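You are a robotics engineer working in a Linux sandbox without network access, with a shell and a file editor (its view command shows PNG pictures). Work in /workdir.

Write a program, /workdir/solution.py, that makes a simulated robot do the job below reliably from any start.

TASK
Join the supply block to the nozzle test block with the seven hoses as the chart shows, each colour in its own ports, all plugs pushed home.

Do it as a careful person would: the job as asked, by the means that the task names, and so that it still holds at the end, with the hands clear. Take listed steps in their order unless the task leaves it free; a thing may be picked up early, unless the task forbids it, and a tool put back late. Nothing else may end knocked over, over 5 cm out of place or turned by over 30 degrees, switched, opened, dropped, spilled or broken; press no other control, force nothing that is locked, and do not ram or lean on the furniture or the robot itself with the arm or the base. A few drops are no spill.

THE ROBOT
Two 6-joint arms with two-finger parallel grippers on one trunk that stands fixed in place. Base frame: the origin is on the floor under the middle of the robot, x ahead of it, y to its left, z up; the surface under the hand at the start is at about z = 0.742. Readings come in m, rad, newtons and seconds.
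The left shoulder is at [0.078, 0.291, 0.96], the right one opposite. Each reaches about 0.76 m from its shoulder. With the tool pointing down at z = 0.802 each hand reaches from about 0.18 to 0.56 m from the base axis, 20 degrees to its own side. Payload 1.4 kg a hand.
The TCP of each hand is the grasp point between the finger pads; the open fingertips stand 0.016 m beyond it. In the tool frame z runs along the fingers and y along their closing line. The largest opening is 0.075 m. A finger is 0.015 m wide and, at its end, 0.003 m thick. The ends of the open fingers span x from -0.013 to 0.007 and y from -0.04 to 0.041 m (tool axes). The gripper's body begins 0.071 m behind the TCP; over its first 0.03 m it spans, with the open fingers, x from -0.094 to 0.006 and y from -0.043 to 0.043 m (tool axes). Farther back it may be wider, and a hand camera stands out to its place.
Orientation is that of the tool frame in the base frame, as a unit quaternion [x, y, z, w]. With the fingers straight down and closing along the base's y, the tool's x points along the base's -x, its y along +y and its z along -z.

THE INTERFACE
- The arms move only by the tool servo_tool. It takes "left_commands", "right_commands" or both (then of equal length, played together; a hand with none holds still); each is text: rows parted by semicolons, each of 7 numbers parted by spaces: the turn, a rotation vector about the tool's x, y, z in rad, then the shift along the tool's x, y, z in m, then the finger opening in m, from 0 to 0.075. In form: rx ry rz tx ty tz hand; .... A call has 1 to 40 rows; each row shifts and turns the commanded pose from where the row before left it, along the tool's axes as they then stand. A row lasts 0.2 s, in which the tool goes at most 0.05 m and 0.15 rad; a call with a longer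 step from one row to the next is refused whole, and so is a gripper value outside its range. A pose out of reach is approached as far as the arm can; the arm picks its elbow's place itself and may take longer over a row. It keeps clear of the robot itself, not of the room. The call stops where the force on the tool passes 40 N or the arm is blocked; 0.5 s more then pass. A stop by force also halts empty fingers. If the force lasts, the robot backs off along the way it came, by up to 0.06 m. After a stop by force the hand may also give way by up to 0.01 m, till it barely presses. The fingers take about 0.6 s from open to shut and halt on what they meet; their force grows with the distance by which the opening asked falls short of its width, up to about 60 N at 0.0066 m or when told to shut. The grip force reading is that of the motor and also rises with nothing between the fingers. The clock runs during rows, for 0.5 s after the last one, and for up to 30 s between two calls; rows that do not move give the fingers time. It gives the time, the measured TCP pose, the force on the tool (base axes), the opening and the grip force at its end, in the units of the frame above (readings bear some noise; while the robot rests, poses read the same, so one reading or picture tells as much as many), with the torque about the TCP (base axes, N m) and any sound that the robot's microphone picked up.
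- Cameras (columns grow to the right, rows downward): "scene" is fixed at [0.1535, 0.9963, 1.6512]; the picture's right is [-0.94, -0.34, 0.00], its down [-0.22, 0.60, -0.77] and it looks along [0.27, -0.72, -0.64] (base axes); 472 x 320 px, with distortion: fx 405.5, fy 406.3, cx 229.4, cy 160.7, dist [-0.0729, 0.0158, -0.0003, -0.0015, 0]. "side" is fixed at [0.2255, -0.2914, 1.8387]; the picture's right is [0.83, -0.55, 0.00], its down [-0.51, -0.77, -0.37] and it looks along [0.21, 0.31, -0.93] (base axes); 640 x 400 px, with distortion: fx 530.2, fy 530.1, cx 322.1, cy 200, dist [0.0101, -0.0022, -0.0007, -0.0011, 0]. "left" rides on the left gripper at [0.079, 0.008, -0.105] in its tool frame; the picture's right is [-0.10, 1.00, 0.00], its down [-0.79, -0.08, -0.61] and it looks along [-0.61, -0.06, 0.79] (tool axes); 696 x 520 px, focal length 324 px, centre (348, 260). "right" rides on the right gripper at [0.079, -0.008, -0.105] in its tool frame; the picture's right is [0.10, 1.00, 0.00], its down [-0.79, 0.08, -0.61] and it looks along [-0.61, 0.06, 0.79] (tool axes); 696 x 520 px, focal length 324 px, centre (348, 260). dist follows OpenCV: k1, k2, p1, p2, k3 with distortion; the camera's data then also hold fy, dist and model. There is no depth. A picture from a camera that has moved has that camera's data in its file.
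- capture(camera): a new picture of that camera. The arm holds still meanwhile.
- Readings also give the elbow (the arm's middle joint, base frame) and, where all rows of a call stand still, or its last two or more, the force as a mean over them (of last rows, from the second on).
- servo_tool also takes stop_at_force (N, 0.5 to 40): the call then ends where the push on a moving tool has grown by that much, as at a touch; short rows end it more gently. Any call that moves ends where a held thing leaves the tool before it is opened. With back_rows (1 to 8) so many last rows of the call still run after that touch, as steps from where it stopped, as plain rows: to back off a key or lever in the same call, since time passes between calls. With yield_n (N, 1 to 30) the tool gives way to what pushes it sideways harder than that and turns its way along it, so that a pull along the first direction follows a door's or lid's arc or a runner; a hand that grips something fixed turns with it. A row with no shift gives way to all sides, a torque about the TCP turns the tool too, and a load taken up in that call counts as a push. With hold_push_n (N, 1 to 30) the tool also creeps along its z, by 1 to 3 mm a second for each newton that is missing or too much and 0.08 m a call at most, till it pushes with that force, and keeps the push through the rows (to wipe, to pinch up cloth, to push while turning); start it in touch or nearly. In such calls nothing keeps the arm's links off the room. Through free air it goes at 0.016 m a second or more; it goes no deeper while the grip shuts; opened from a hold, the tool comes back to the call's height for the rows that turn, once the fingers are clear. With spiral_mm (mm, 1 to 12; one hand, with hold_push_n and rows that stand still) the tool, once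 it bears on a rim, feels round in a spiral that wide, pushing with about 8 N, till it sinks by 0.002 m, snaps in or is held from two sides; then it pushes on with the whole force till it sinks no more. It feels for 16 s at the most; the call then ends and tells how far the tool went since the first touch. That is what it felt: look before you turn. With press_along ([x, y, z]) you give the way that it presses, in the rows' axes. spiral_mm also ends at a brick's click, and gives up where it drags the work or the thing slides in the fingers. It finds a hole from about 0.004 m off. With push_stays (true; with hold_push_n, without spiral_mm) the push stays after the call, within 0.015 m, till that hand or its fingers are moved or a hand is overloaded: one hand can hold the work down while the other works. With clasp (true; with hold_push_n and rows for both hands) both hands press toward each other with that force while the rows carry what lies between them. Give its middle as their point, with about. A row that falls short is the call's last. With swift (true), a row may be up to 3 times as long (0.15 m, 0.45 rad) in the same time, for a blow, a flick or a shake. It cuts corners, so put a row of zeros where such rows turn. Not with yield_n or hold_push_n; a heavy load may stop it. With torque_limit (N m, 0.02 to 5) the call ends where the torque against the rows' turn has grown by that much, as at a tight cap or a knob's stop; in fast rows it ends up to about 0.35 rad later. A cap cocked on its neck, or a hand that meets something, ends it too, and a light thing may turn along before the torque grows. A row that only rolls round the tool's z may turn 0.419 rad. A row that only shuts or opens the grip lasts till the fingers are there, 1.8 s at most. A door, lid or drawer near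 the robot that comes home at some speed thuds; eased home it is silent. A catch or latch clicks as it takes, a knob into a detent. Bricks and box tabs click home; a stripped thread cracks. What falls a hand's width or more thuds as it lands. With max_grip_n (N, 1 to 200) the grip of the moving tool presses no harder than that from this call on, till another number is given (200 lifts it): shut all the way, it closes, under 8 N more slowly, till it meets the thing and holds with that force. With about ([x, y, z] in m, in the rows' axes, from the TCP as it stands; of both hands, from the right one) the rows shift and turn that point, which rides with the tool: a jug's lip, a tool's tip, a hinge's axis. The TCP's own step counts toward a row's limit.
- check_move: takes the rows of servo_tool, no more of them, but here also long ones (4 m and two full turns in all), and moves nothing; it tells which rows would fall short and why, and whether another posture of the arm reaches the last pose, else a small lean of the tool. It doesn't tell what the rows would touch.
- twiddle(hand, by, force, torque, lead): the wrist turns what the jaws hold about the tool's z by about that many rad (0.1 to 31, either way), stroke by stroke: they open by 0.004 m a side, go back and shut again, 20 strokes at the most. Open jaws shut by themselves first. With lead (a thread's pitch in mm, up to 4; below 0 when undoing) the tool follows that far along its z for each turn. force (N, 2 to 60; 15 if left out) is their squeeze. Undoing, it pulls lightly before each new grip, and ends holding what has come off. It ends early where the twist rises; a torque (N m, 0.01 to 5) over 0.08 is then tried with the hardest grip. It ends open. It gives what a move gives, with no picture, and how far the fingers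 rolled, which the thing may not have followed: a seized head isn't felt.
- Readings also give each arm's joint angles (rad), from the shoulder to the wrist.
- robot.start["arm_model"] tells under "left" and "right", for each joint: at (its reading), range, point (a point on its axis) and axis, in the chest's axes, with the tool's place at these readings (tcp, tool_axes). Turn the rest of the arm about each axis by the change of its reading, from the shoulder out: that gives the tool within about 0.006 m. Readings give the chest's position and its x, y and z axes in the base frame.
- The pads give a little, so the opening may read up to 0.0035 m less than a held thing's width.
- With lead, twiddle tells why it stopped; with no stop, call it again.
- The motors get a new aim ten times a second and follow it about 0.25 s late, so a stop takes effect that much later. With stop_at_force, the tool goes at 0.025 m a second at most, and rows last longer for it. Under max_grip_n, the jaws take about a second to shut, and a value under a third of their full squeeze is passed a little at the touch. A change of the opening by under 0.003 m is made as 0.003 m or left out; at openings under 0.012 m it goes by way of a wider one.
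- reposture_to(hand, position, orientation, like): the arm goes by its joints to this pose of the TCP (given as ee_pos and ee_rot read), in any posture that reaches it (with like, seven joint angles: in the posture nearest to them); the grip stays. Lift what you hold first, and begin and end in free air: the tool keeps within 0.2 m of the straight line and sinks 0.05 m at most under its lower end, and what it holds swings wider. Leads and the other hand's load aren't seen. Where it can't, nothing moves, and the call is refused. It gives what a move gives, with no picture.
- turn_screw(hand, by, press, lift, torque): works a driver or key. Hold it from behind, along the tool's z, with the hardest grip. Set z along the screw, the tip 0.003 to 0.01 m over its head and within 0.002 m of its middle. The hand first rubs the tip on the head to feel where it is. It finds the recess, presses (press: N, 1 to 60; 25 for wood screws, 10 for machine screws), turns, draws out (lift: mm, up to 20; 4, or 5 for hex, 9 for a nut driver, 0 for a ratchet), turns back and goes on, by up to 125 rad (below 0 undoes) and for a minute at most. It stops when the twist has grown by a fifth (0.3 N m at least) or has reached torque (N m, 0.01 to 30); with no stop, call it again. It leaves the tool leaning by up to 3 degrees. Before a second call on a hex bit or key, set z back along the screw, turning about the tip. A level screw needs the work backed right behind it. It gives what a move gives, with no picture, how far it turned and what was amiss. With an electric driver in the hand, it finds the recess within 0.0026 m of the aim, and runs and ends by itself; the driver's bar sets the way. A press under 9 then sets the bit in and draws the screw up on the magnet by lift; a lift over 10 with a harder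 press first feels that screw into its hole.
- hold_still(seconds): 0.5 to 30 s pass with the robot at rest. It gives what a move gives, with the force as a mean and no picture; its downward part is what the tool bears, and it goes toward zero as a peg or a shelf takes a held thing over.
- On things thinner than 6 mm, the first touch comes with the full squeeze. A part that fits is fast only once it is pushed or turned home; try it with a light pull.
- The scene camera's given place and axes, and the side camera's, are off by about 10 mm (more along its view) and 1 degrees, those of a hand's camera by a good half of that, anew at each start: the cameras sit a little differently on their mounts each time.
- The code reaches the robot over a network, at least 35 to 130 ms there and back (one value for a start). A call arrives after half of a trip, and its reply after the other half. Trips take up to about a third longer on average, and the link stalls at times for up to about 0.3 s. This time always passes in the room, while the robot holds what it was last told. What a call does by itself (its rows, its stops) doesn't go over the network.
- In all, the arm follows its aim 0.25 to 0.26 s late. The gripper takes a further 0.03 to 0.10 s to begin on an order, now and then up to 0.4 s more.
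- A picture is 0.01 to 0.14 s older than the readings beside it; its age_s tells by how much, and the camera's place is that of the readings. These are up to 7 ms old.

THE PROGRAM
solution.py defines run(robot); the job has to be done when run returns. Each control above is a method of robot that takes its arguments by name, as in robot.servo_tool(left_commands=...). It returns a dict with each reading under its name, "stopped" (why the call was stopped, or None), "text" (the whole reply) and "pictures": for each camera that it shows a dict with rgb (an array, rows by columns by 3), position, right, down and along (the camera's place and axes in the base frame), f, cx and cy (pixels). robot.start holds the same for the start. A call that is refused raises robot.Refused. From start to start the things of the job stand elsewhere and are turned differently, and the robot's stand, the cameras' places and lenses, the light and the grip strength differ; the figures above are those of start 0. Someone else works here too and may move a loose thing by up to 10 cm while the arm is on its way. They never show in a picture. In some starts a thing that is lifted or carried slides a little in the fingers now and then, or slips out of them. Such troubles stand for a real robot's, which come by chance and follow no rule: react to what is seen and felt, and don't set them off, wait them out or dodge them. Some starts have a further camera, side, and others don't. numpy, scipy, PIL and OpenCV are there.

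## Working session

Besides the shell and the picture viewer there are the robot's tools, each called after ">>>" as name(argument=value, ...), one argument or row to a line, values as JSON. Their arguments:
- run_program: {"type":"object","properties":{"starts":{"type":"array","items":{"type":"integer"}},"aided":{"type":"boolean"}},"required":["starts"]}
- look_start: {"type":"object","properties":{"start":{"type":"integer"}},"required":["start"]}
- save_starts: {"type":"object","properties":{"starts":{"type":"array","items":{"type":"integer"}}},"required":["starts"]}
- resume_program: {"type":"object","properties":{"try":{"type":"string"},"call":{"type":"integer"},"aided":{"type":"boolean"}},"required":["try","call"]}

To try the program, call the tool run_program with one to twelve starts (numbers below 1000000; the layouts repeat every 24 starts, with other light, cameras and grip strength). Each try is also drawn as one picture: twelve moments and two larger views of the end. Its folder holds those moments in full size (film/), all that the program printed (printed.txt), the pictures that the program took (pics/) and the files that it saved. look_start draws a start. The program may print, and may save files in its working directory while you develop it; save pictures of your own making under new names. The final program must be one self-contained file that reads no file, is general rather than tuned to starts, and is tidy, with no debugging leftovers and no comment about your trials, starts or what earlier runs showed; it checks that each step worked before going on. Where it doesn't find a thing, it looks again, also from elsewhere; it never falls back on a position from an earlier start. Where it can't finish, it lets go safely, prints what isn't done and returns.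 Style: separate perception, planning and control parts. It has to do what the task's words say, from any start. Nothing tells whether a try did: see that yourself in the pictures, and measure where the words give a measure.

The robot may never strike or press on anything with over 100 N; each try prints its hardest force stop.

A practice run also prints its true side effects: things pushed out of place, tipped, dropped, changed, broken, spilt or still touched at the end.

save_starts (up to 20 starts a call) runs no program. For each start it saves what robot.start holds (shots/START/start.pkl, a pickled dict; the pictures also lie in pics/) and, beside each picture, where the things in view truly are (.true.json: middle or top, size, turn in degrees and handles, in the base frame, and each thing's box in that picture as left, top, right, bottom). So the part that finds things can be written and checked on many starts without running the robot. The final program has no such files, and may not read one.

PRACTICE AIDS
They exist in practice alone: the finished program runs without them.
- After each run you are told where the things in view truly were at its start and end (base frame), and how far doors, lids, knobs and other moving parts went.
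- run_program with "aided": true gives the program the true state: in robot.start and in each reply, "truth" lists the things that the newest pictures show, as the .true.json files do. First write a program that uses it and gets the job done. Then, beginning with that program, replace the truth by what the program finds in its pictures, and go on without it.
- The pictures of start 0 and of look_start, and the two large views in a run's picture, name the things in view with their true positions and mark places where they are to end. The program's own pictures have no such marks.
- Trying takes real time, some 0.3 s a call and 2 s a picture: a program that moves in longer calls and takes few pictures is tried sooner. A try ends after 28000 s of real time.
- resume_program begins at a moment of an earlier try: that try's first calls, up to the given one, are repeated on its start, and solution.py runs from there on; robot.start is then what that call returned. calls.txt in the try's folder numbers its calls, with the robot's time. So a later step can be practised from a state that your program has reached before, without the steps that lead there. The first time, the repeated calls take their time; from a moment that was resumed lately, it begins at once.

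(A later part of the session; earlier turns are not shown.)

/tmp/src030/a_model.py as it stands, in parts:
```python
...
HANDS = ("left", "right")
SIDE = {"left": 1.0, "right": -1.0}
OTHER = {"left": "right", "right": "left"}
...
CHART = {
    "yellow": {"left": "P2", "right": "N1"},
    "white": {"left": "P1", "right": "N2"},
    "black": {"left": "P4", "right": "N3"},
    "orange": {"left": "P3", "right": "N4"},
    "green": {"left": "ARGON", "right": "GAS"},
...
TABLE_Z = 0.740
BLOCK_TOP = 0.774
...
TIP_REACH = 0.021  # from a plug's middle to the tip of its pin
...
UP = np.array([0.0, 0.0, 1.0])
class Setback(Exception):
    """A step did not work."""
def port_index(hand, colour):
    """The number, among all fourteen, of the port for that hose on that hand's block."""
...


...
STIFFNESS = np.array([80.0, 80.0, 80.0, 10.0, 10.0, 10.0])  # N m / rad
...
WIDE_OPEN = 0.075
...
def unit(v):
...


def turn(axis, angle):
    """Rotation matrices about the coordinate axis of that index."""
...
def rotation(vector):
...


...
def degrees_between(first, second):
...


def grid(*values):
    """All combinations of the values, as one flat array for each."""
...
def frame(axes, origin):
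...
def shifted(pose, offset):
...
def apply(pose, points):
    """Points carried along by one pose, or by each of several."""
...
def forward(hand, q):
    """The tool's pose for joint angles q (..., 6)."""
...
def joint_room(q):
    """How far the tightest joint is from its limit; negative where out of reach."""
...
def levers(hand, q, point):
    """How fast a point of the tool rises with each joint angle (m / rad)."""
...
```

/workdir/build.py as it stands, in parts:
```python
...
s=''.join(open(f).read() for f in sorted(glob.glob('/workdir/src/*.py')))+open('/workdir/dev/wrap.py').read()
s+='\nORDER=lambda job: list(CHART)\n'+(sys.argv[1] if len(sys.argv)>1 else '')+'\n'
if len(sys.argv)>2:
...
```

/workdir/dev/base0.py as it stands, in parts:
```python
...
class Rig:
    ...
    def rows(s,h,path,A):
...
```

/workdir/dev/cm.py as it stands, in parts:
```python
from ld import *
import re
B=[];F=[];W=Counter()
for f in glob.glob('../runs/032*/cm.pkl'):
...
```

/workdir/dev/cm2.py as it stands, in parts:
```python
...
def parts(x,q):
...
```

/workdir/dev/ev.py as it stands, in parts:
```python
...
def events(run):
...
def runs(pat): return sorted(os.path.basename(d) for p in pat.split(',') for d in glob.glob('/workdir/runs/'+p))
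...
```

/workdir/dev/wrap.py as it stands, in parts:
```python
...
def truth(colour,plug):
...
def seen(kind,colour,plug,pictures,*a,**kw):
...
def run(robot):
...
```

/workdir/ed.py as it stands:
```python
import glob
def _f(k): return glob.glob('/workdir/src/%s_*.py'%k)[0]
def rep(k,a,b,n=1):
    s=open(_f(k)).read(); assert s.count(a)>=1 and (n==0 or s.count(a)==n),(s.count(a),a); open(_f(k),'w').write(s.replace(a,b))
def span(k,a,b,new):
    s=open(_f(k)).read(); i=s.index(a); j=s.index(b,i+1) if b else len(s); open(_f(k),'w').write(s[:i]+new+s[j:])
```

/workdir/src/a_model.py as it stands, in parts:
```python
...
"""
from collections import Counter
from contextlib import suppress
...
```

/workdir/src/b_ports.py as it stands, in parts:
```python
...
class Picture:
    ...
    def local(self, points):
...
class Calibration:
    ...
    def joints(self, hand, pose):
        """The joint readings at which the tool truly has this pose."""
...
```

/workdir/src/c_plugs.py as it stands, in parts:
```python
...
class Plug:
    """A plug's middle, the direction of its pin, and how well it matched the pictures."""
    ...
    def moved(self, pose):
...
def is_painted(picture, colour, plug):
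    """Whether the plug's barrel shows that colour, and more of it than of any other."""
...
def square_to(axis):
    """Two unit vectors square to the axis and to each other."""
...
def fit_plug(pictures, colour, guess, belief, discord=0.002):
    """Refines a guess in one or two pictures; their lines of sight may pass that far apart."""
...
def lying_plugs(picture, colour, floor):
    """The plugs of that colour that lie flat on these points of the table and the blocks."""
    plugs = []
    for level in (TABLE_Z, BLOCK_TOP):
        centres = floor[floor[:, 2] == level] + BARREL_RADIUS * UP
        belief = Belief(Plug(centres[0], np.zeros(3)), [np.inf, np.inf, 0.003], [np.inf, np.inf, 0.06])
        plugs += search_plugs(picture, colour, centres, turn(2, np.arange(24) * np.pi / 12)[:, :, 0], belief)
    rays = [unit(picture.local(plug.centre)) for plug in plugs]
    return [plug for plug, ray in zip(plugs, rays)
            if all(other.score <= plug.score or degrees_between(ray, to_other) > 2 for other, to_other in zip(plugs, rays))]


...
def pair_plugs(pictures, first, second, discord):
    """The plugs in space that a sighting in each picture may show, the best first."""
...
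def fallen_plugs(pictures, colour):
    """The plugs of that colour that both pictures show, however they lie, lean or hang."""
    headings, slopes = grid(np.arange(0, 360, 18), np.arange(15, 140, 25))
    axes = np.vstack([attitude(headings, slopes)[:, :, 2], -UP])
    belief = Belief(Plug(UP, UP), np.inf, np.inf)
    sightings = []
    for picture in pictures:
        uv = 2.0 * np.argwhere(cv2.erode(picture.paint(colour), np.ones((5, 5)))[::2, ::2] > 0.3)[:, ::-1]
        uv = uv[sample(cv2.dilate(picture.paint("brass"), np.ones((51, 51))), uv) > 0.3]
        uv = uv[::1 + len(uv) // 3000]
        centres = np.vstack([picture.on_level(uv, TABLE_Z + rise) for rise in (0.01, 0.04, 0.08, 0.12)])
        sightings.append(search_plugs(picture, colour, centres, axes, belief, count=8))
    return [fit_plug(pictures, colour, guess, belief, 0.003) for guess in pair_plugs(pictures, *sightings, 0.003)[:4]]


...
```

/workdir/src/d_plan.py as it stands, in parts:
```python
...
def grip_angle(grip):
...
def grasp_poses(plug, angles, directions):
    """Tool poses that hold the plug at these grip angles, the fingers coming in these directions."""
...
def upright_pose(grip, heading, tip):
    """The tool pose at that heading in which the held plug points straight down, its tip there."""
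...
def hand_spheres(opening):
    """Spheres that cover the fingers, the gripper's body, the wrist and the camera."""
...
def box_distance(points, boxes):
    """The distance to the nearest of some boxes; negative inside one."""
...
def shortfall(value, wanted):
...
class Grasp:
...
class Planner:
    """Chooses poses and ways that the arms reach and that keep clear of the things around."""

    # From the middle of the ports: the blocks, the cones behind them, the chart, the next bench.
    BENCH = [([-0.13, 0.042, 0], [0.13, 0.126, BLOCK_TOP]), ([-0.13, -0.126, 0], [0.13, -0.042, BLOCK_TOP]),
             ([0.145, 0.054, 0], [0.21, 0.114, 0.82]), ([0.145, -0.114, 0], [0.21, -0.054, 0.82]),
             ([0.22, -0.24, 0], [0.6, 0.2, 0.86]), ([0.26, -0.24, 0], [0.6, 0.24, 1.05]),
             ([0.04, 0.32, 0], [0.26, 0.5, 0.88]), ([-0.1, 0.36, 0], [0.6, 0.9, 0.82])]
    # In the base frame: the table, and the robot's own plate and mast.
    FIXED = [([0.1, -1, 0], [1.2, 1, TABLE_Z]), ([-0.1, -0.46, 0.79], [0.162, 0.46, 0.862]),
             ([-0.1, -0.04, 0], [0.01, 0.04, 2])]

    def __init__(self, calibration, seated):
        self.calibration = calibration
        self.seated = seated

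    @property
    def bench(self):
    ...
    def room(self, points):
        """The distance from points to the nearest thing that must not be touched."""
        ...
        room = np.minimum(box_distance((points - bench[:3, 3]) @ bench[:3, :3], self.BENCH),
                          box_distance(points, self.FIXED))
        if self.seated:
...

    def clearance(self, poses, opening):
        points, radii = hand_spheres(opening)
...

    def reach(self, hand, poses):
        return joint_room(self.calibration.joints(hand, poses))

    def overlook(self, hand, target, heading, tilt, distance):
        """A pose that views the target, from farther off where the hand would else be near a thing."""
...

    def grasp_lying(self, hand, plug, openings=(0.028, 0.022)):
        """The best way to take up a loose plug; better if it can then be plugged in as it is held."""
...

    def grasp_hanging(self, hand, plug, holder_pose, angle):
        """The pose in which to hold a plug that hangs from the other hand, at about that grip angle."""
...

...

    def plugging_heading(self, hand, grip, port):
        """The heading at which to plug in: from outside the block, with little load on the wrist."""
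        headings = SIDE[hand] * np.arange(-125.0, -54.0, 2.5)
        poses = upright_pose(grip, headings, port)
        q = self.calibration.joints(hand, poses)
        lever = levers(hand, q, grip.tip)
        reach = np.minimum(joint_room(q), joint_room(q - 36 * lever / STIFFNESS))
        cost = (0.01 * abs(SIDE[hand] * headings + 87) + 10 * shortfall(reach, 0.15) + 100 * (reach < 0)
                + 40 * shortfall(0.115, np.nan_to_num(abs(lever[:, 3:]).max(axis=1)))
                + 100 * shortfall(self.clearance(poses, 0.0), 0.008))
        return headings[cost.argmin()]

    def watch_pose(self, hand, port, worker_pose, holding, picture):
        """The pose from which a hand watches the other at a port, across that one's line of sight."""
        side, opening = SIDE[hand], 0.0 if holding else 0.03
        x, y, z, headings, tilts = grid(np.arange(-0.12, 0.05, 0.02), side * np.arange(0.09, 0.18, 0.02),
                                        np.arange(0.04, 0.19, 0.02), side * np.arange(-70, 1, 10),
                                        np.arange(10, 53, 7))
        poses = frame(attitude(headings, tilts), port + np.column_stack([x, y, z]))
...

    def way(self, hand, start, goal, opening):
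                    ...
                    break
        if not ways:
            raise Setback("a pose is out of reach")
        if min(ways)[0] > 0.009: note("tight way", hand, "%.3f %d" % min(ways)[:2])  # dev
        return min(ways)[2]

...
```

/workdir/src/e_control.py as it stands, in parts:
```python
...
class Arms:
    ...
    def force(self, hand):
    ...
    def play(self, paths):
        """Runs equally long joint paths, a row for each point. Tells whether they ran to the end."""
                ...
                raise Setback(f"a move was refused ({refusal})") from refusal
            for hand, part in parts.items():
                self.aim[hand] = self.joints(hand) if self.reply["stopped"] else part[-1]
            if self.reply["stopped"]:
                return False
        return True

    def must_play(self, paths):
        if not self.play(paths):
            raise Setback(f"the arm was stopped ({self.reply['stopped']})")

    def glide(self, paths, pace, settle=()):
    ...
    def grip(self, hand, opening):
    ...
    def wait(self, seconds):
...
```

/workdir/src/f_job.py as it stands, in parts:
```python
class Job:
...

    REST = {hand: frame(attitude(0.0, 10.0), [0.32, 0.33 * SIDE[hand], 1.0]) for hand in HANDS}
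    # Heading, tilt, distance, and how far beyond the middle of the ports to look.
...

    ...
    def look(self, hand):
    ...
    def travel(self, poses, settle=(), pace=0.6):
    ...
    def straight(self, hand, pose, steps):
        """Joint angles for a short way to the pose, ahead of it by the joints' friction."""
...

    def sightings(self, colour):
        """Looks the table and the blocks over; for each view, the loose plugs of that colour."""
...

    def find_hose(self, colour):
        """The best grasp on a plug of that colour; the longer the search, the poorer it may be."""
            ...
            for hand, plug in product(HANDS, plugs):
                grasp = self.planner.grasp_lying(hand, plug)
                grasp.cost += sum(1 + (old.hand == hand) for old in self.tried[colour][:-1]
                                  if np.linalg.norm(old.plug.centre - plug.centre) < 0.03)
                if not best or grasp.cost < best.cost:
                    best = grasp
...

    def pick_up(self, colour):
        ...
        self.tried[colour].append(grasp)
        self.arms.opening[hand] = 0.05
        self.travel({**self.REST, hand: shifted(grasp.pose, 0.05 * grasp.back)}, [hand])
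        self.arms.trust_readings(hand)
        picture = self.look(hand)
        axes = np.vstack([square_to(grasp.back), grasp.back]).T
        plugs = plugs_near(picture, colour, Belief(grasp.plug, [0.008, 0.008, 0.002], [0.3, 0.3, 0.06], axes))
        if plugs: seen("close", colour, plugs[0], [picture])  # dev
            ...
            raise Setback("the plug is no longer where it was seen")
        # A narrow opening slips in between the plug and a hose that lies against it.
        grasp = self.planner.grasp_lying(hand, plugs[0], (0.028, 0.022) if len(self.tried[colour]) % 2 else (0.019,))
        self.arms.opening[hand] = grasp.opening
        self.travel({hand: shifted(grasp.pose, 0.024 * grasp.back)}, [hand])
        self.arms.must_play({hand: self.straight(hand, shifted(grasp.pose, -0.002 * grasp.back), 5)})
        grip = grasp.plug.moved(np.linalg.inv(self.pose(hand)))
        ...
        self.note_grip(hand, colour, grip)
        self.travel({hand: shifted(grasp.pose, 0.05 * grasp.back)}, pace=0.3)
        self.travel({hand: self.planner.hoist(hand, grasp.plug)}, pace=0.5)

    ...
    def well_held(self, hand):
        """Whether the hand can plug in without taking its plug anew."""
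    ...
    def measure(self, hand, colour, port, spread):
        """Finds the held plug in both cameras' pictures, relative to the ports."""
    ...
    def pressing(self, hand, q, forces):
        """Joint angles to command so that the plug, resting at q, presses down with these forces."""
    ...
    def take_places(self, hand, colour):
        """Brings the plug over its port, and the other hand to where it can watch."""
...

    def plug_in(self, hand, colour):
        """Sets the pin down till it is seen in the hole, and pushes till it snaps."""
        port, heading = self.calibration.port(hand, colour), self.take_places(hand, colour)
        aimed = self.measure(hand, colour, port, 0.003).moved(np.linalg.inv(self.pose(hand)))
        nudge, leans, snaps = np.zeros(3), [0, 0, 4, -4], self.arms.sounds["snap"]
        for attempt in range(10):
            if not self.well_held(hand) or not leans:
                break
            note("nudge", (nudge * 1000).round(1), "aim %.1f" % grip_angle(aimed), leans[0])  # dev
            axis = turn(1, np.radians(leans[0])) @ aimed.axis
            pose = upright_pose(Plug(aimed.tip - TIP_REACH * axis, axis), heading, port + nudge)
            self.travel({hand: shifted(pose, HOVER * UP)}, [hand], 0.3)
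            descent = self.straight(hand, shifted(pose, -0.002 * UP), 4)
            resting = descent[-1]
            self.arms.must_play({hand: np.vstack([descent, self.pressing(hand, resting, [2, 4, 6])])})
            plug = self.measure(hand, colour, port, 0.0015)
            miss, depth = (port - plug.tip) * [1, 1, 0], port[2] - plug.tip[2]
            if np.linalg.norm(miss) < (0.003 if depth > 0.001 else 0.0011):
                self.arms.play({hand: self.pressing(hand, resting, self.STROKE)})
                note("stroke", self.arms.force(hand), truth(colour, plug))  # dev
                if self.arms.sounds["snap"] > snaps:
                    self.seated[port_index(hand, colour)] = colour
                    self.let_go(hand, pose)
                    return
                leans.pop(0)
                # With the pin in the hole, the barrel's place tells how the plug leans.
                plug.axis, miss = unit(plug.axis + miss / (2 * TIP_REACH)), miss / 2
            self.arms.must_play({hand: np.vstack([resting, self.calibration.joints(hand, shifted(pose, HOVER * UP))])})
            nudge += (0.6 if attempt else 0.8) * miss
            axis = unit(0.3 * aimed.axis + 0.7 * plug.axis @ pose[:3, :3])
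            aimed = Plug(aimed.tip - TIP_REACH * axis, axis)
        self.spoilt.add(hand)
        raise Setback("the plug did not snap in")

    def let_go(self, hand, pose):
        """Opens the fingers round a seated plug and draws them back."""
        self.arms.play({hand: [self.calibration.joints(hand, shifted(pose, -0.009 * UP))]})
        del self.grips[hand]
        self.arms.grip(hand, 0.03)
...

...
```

View /workdir/v/a.png

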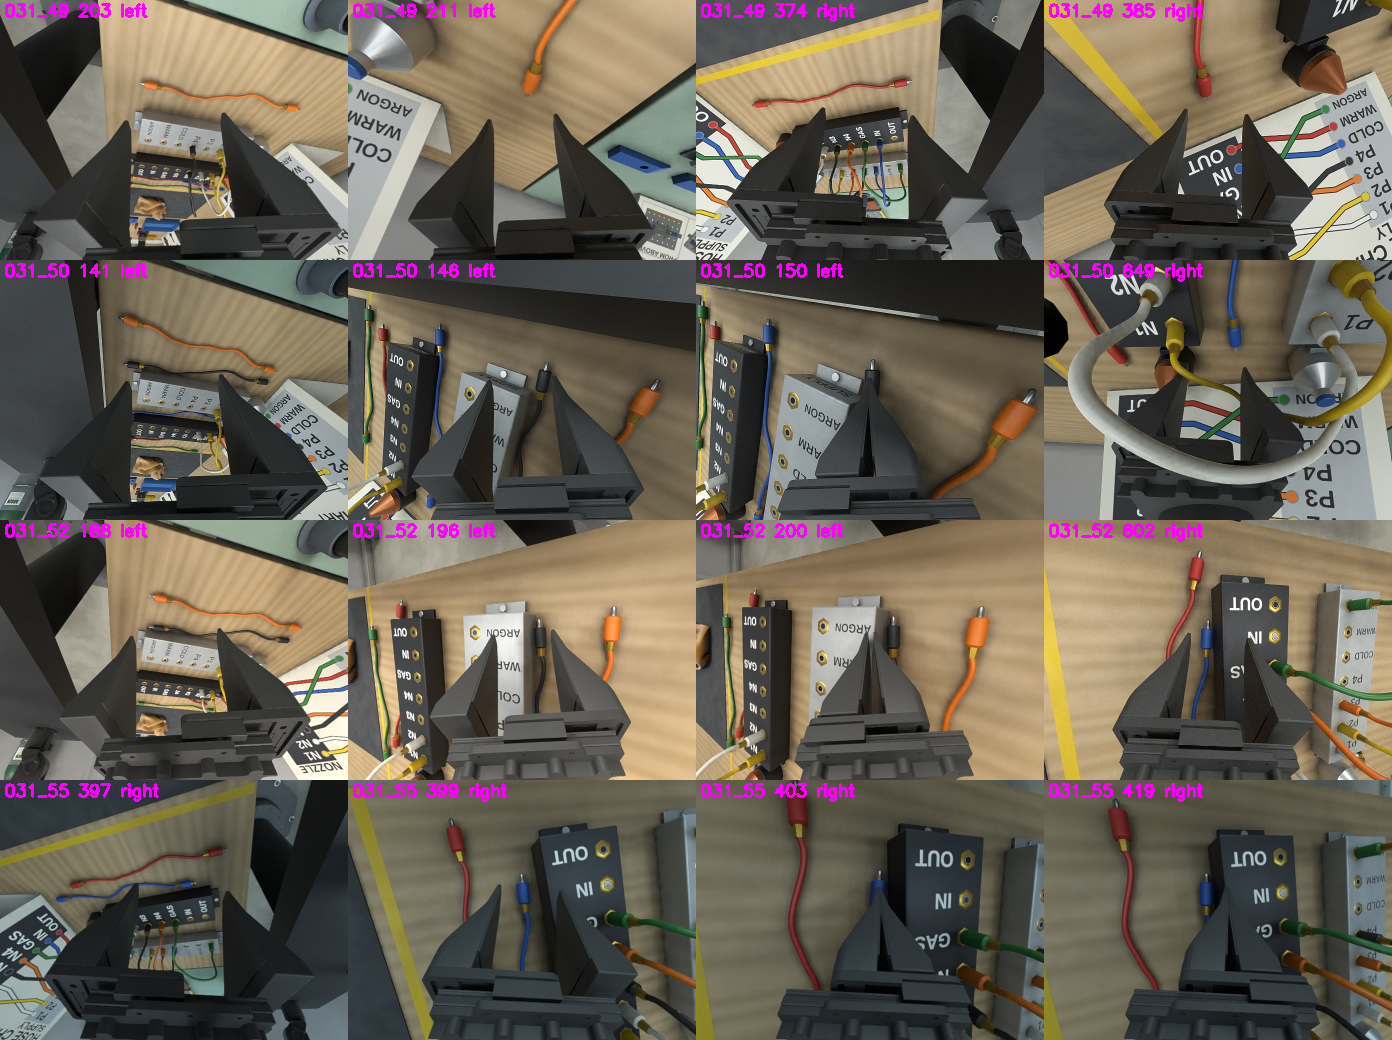

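```bash
cd /workdir && python3 - <<'E'
from ed import *
rep('a','from collections import Counter','import re\nfrom collections import Counter')
rep('d','''    # In the base frame: the table, and the robot's own plate and mast.
    FIXED = [([0.1, -1, 0], [1.2, 1, TABLE_Z]), ([-0.1, -0.46, 0.79], [0.162, 0.46, 0.862]),
             ([-0.1, -0.04, 0], [0.01, 0.04, 2])]
''','''    # In the base frame: the table, and the robot's own plate, mast and shoulders.
    TABLE = [([0.1, -1, 0], [1.2, 1, TABLE_Z])]
    BODY = [([-0.1, -0.46, 0.79], [0.162, 0.46, 0.862]), ([-0.1, -0.04, 0], [0.01, 0.04, 2]),
            ([-0.1, 0.24, 0.8], [0.12, 0.36, 1.0]), ([-0.1, -0.36, 0.8], [0.12, -0.24, 1.0])]
''')
rep('d','box_distance(points, self.FIXED)','box_distance(points, self.TABLE + self.BODY)')
span('d','    def clearance(','    def reach(','''    def clearance(self, poses, opening, tips=True):
        """The room round the hand in each pose, with or without its fingertips."""
        points, radii = hand_spheres(opening)
        counted = tips | (points[:, 2] < -0.01)
        return (self.room(apply(poses, points[counted])) - radii[counted]).min(axis=-1)

''')
span('d','    def grasp_lying(','    def grasp_hanging(','''    def grasp_lying(self, hand, plug, tried):
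        """The best way to take up a loose plug: unlike those tried, and if it can be, fit for plugging in."""
        flat = abs(plug.axis[2]) < 0.5
        if abs(plug.axis[2]) < 0.14:
            plug = Plug(plug.centre, unit(plug.axis * [1, 1, 0]))
        angles, rolls, skews = grid([GRIP_ANGLE + 3, 68, 80, 92, 105, -75, -90, -105] + [25, 40, -25, -45] * (not flat),
                                    np.radians(np.arange(-24, 25, 6) if flat else np.arange(-180, 180, 20)),
                                    np.radians(np.arange(-16, 17, 8) if flat else [0]))
        ahead = rotation(rolls[:, None] * plug.axis) @ unit(plug.axis * plug.axis[2] - UP + [1e-4, 0, 0])
        # The closing fingers turn a plug that lies a little askew between them.
        poses = frame(turn(2, skews), plug.centre - turn(2, skews) @ plug.centre) @ grasp_poses(plug, angles, ahead)
        back = -ahead if flat else -poses[:, :3, 2]
        reach = np.minimum(self.reach(hand, poses), self.reach(hand, shifted(poses, 0.06 * back)))
        cost = (1.0 * (angles != GRIP_ANGLE + 3) + 1.0 * (angles < 0) + 0.004 * abs(abs(angles) - 75)
                + 4 * poses[:, 2, 1]**2 + 4 * skews**2 + 3 * shortfall(reach, 0.15) + 100 * (reach < 0.03) + (not flat)
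                + 100 * shortfall(self.clearance(shifted(poses, 0.05 * back), 0.044), 0.006))
        for old in tried:
            if np.linalg.norm(old.plug.centre - plug.centre) < 0.03:
                cost += 0.7 + 0.8 * (degrees_between(poses[:, :3, 2], old.pose[:3, 2]) < 10)
        grasps = []
        # A narrow opening slips in between the plug and a hose that lies against it.
        for opening in (0.019,) if len(tried) % 2 else (0.028, 0.022):
            # Once below a block's top, a fingertip may slide down its side.
            total = (cost + 50 * (0.028 - opening) * (1 + 5 * abs(skews))
                     + 400 * shortfall(self.clearance(poses, opening, tips=False), 0.003)
                     + 400 * shortfall(self.clearance(shifted(poses, 0.025 * back), opening), 0.006)
                     + 60 * shortfall(self.clearance(shifted(poses, 0.006 * UP), opening), 0.003))
            best = total.argmin()
            grasps.append(Grasp(hand, plug, poses[best], back[best], opening, total[best]))
        return min(grasps, key=lambda grasp: grasp.cost)

''')
span('d','    def plugging_heading(','    def watch_pose(','''    def plugging_heading(self, hand, grip, port):
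        """The heading at which to plug in: from outside the block, with little load on the wrist.

        The robot has to accept the pose that is commanded for pressing, far though that is from the true one.
        """
        headings = SIDE[hand] * np.arange(-125.0, -54.0, 2.5)
        poses = upright_pose(grip, headings, port)
        q = np.nan_to_num(self.calibration.joints(hand, poses))
        lever = levers(hand, q, grip.tip)
        pressed, (points, radii) = q - 35 * lever / STIFFNESS, hand_spheres(0.0)
        off_body = (box_distance(apply(forward(hand, pressed), points), self.BODY) - radii).min(axis=-1)
        reach = np.minimum(joint_room(q), joint_room(pressed))
        cost = (0.01 * abs(SIDE[hand] * headings + 87) + 10 * shortfall(reach, 0.15) + 100 * (reach < 0)
                + 40 * shortfall(0.115, abs(lever[:, 3:]).max(axis=1))
                + 100 * shortfall(self.clearance(poses, 0.0), 0.008) + 100 * shortfall(off_body, 0.005))
        return headings[cost.argmin()]

''')
rep('d','''        x, y, z, headings, tilts = grid(np.arange(-0.12, 0.05, 0.02), side * np.arange(0.09, 0.18, 0.02),
                                        np.arange(0.04, 0.19, 0.02), side * np.arange(-70, 1, 10),''','''        x, y, z, headings, tilts = grid(np.arange(-0.12, 0.11, 0.02), side * np.arange(0.09, 0.18, 0.02),
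                                        np.arange(0.04, 0.19, 0.02), side * np.arange(-110, 1, 10),''')
rep('d','''        if not ways:
            raise Setback("a pose is out of reach")
        if min(ways)[0] > 0.009: note("tight way", hand, "%.3f %d" % min(ways)[:2])  # dev
''','''        if ways and min(ways)[0] > 0.009: note("tight way", hand, "%.3f %d" % min(ways)[:2])  # dev
        if not ways or min(ways)[0] > 0.015:
            raise Setback("there is no free way")
''')
rep('e','''            for hand, part in parts.items():
                self.aim[hand] = self.joints(hand) if self.reply["stopped"] else part[-1]
            if self.reply["stopped"]:
                return False
        return True

    def must_play(self, paths):
        if not self.play(paths):
            raise Setback(f"the arm was stopped ({self.reply['stopped']})")
''','''            # A stop leaves the arms commanded to where they are; a row out of reach, somewhere in that row.
            short = re.search(r"row (\\d+)", str([text for key, text in self.reply.items() if "out of reach" in key]))
            for hand, part in parts.items():
                last = part[int(short[1]) - 1:][:2].mean(axis=0) if short else part[-1]
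                self.aim[hand] = self.joints(hand) if self.reply["stopped"] else last
            if self.reply["stopped"] or short:
                return False
        return True

    def must_play(self, paths):
        if not self.play(paths):
            raise Setback("the arm was stopped on its way")
''')
rep('f','[0.32, 0.33 * SIDE[hand], 1.0]','[0.32, 0.38 * SIDE[hand], 1.0]')
span('f','''                grasp = self.planner.grasp_lying(hand, plug)
''','''                if not best or''','''                grasp = self.planner.grasp_lying(hand, plug, self.tried[colour])
''')
rep('f','''        self.arms.opening[hand] = 0.05
        self.travel({**self.REST, hand: shifted(grasp.pose, 0.05 * grasp.back)}, [hand])''','''        self.arms.opening[hand] = 0.044
        self.travel({**self.REST, hand: shifted(grasp.pose, 0.055 * grasp.back)}, [hand])''')
rep('f','''        axes = np.vstack([square_to(grasp.back), grasp.back]).T
''','''        sure = UP if abs(grasp.plug.axis[2]) < 0.5 else grasp.back
        axes = np.vstack([square_to(sure), sure]).T
''')
span('f','''        # A narrow opening slips''','''        self.arms.opening[hand] = grasp.opening''','''        grasp = self.tried[colour][-1] = self.planner.grasp_lying(hand, plugs[0], self.tried[colour][:-1])
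''')
rep('f','shifted(grasp.pose, -0.002 * grasp.back), 5)','shifted(grasp.pose, -0.003 * grasp.back - 0.002 * UP), 5)')
rep('f','''        self.travel({hand: shifted(grasp.pose, 0.05 * grasp.back)}, pace=0.3)
''','''        self.arms.must_play({hand: self.straight(hand, shifted(grasp.pose, 0.05 * grasp.back), 4)})
''')
span('f','    def plug_in(','    def let_go(','''    def plug_in(self, hand, colour):
        """Sets the pin down till it is seen in the hole, and pushes till it snaps."""
        port, heading = self.calibration.port(hand, colour), self.take_places(hand, colour)
        aimed = self.measure(hand, colour, port, 0.003).moved(np.linalg.inv(self.pose(hand)))
        nudge, snaps = np.zeros(3), self.arms.sounds["snap"]
        # What to try after a vain push: with the pin in the hole other leans, else other places.
        leans, shifts = [0, 0, 4, -4], [0, 0.0022, -0.0022, 0.0044]
        for attempt in range(12):
            if not (self.well_held(hand) and leans and shifts):
                break
            note("nudge", (nudge * 1000).round(1), "aim %.1f" % grip_angle(aimed), leans[0], shifts[0])  # dev
            axis = turn(1, np.radians(leans[0])) @ aimed.axis
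            shift = shifts[0] * turn(2, np.radians(heading))[:, 0]
            pose = upright_pose(Plug(aimed.tip - TIP_REACH * axis, axis), heading, port + nudge + shift)
            self.travel({hand: shifted(pose, HOVER * UP)}, [hand], 0.3)
            descent = self.straight(hand, shifted(pose, -0.002 * UP), 4)
            resting = descent[-1]
            self.arms.must_play({hand: np.vstack([descent, self.pressing(hand, resting, [2, 4, 6])])})
            plug = self.measure(hand, colour, port, 0.0015)
            miss, sunk = (port + shift - plug.tip) * [1, 1, 0], port[2] - plug.tip[2] > 0.0013
            if np.linalg.norm(miss) < (0.003 + abs(shifts[0]) if sunk else 0.0011):
                self.arms.play({hand: self.pressing(hand, resting, self.STROKE)})
                note("stroke", self.arms.force(hand), truth(colour, plug))  # dev
                (leans if sunk else shifts).pop(0)
                # With the pin in the hole, the barrel's place tells how the plug leans.
                plug.axis, miss = unit(plug.axis + miss / (2 * TIP_REACH)), miss / 2
            if self.arms.sounds["snap"] > snaps:
                self.seated[port_index(hand, colour)] = colour
                self.let_go(hand, pose)
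                return
            self.arms.must_play({hand: np.vstack([resting, self.calibration.joints(hand, shifted(pose, HOVER * UP))])})
            nudge += np.clip((0.6 if attempt else 0.8) * miss, -0.006, 0.006)
            axis = unit(0.3 * aimed.axis + 0.7 * plug.axis @ pose[:3, :3])
            aimed = Plug(aimed.tip - TIP_REACH * axis, axis)
        self.spoilt.add(hand)
        raise Setback("the plug did not snap in")

''')
span('f','    def sightings(','    def find_hose(','''    def look_from(self, poses):
        """Pictures from these poses, with the fingers wide open and an idle hand at rest."""
        self.arms.opening.update(left=WIDE_OPEN, right=WIDE_OPEN)
        self.travel({**self.REST, **poses})
        self.arms.wait(0.5)
        return [self.look(hand) for hand in poses]

    def order(self):
        """The colours in the order of work; a hose between the blocks can't wait till others arch over it."""
        bench, floor = self.planner.bench, self.planner.floor()
        picture, = self.look_from({"left": self.planner.overlook("left", bench[:3, 3] + TABLE_Z * UP, -70, 0, 0.31)})
        floor = floor[abs(apply(np.linalg.inv(bench), floor)[:, 1]) < 0.08]
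        return sorted(CHART, key=lambda colour: not lying_plugs(picture, colour, floor))

    def sightings(self, colour):
        """Looks the table and the blocks over; for each view, the loose plugs of that colour."""
        first = "left" if CHART[colour]["left"].startswith("P") else "right"
        views = list(product((first, OTHER[first]), self.SEARCH))
        views.insert(1 if self.tried[colour] else len(self.SEARCH), (None, None))
        for hand, view in views:
            if hand:
                x, y, heading, tilt = view
                target = apply(self.planner.bench, [x, SIDE[hand] * y, TABLE_Z])
                pictures = self.look_from({hand: self.planner.overlook(hand, target, heading, tilt, 0.31)})
                plugs = lying_plugs(pictures[0], colour, self.planner.floor())
            else:
                target = apply(self.planner.bench, [-0.04, 0.0, BLOCK_TOP])
                pictures = self.look_from({hand: self.planner.overlook(hand, target, -70, 20, 0.34) for hand in HANDS})
                plugs = fallen_plugs(pictures, colour)
            for plug in plugs: seen("lying" if hand else "fallen", colour, plug, pictures, plug.centre.round(3))  # dev
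            yield plugs

''')
rep('c','''    rays = [unit(picture.local(plug.centre)) for plug in plugs]
''','''    plugs = [plug for plug in plugs if plug.score > 0.5 and is_painted(picture, colour, plug)]
    rays = [unit(picture.local(plug.centre)) for plug in plugs]
''')
rep('c','''    return [fit_plug(pictures, colour, guess, belief, 0.003) for guess in pair_plugs(pictures, *sightings, 0.003)[:4]]
''','''    plugs = [fit_plug(pictures, colour, guess, belief, 0.003) for guess in pair_plugs(pictures, *sightings, 0.003)[:4]]
    return [plug for plug in plugs if plug.score > 0.42 and is_painted(pictures[0], colour, plug)]
''')
E
sed -i "s/ORDER=lambda job: list(CHART)/ORDER=Job.order/" build.py; grep -n "tried" dev/wrap.py | cut -c150-600; cd dev; export OMP_NUM_THREADS=1; cat > lb.py <<'E'
"""lying plug benchmark on search pictures"""
from ev import *
from multiprocessing import Pool
note=lambda*a:0
def one(run):
    R=[]; done=set()
    for v,pics,cal in events(run):
        if v['kind']!='lying' or v['colour'] in done or v['colour'] not in('yellow','green','black'): continue
        done.add(v['colour']); p=pics()[0]; fl=Planner(cal,{}).floor()
        for c in {'yellow':('yellow','white','black','orange'),'green':('green','blue','red'),'black':('black','orange')}[v['colour']]:
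            P=lying_plugs(p,c,fl); T=[np.array(t['centre']) for t in v['truth'] if t['name']==c+' hose plug']
            ok=[min([np.linalg.norm(t-x.centre) for t in T] or [0])<.025 for x in P]
            R.append(c[:3]+':'+','.join(('%s%d'%('n' if x.centre[0]<cal.rows[0,0] else 'f',x.score*100))+('' if o else 'X')+('R' if (x.centre[0]-cal.rows[0,0])*x.axis[0]<0 else '') for x,o in zip(P,ok)))
    return run[9:]+' '+' '.join(R)
if __name__=='__main__': print('\n'.join(Pool(2).map(one,runs(sys.argv[1]),1)))
E
time python3 lb.py '031*'
```

```text
()},rest={k:v for k,v in job.__dict__.items() if k not in('arms','calibration','planner','grips','tried')},tried={c:[(g.hand,_plain(g.plug)) for g in v] for c,v in job.tried.items()})

48 yel:n67,f61 whi:n71,f66 bla:n68,f57 ora:n62,f59 bla:n69,f65 ora:f61,n60 gre:f66,n64 blu:n69,f65 red:f64,n57
49 yel:n70,f64 whi:n66,f61 bla:n64,f63 ora:n65,f60 bla:f64,n64 ora:n64,f58 gre:n67,f63 blu:n69,f62 red:n68,f57
50 yel:n67,f62 whi:n64,f64 bla:n65,f61 ora:n68,f61 bla:n68,f63 ora:n67,f63 gre:n67,f65 blu: red:n68,f62
51 yel:n69,f63 whi:n72,f63 bla:n57,f53 ora:n65,f59 bla:n58,f54 ora:n66,f61 gre:n62,f61 blu:n63,f58 red:n67,f62
52 yel:f67,n57 whi:n69,f66 bla:n61,f60 ora:n68,f64 bla:f60,n52 ora:n67,f63 gre:n72,f62 blu:n64,f59 red:f65,n61
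53 yel:n67,f63 whi:f63,n62 bla:n62,f57 ora:f67,n64 bla:n64,f57 ora:f66,n63 gre:n69,f62 blu:n64,f64 red:n65,f61
54 yel:n65 whi:n69,f60,n51XR,n50XR bla:n66,f54 ora:n66,f56 bla:n67,f54 ora:n66,f58 gre:n73,f63 blu:n65,f59 red:n72,f61
55 yel:n63,f58 whi:n70,f64 bla:n68,f50 ora:n65,f62 bla:n68,f53 ora:n64,f62 gre:n70,f63 blu:n66,f59 red:n68,f64
56 yel:n65,f62 whi:f63,n61 bla:n69,f61 ora:n67,f59 bla:n69,f59 ora:n66,f59 gre:n65,f58 blu:n59,f59 red:f61,n60
57 yel:n65,f61 whi:n70,f66 bla:n65,f55 ora:n64,f59 bla:n66,f55 ora:f64,n63 gre:f64,n63 blu:n69,f60 red:n68,f63
58 yel:n63,f62 whi:n69,f64 bla:n63,f62 ora:n65,f61 bla:n62,f61 ora:n65,f60 gre:n71,f61 blu:n67,f61 red:n63,f61
59 yel:n70 whi:n72,f65 bla:n65,f58 ora:n68,f61 bla:n66,f59 ora:n67,f60 gre:n68,f65 blu:n67,f58 red:n66,f64
real	0m27.826s
user	0m51.091s
sys	0m2.475s
```

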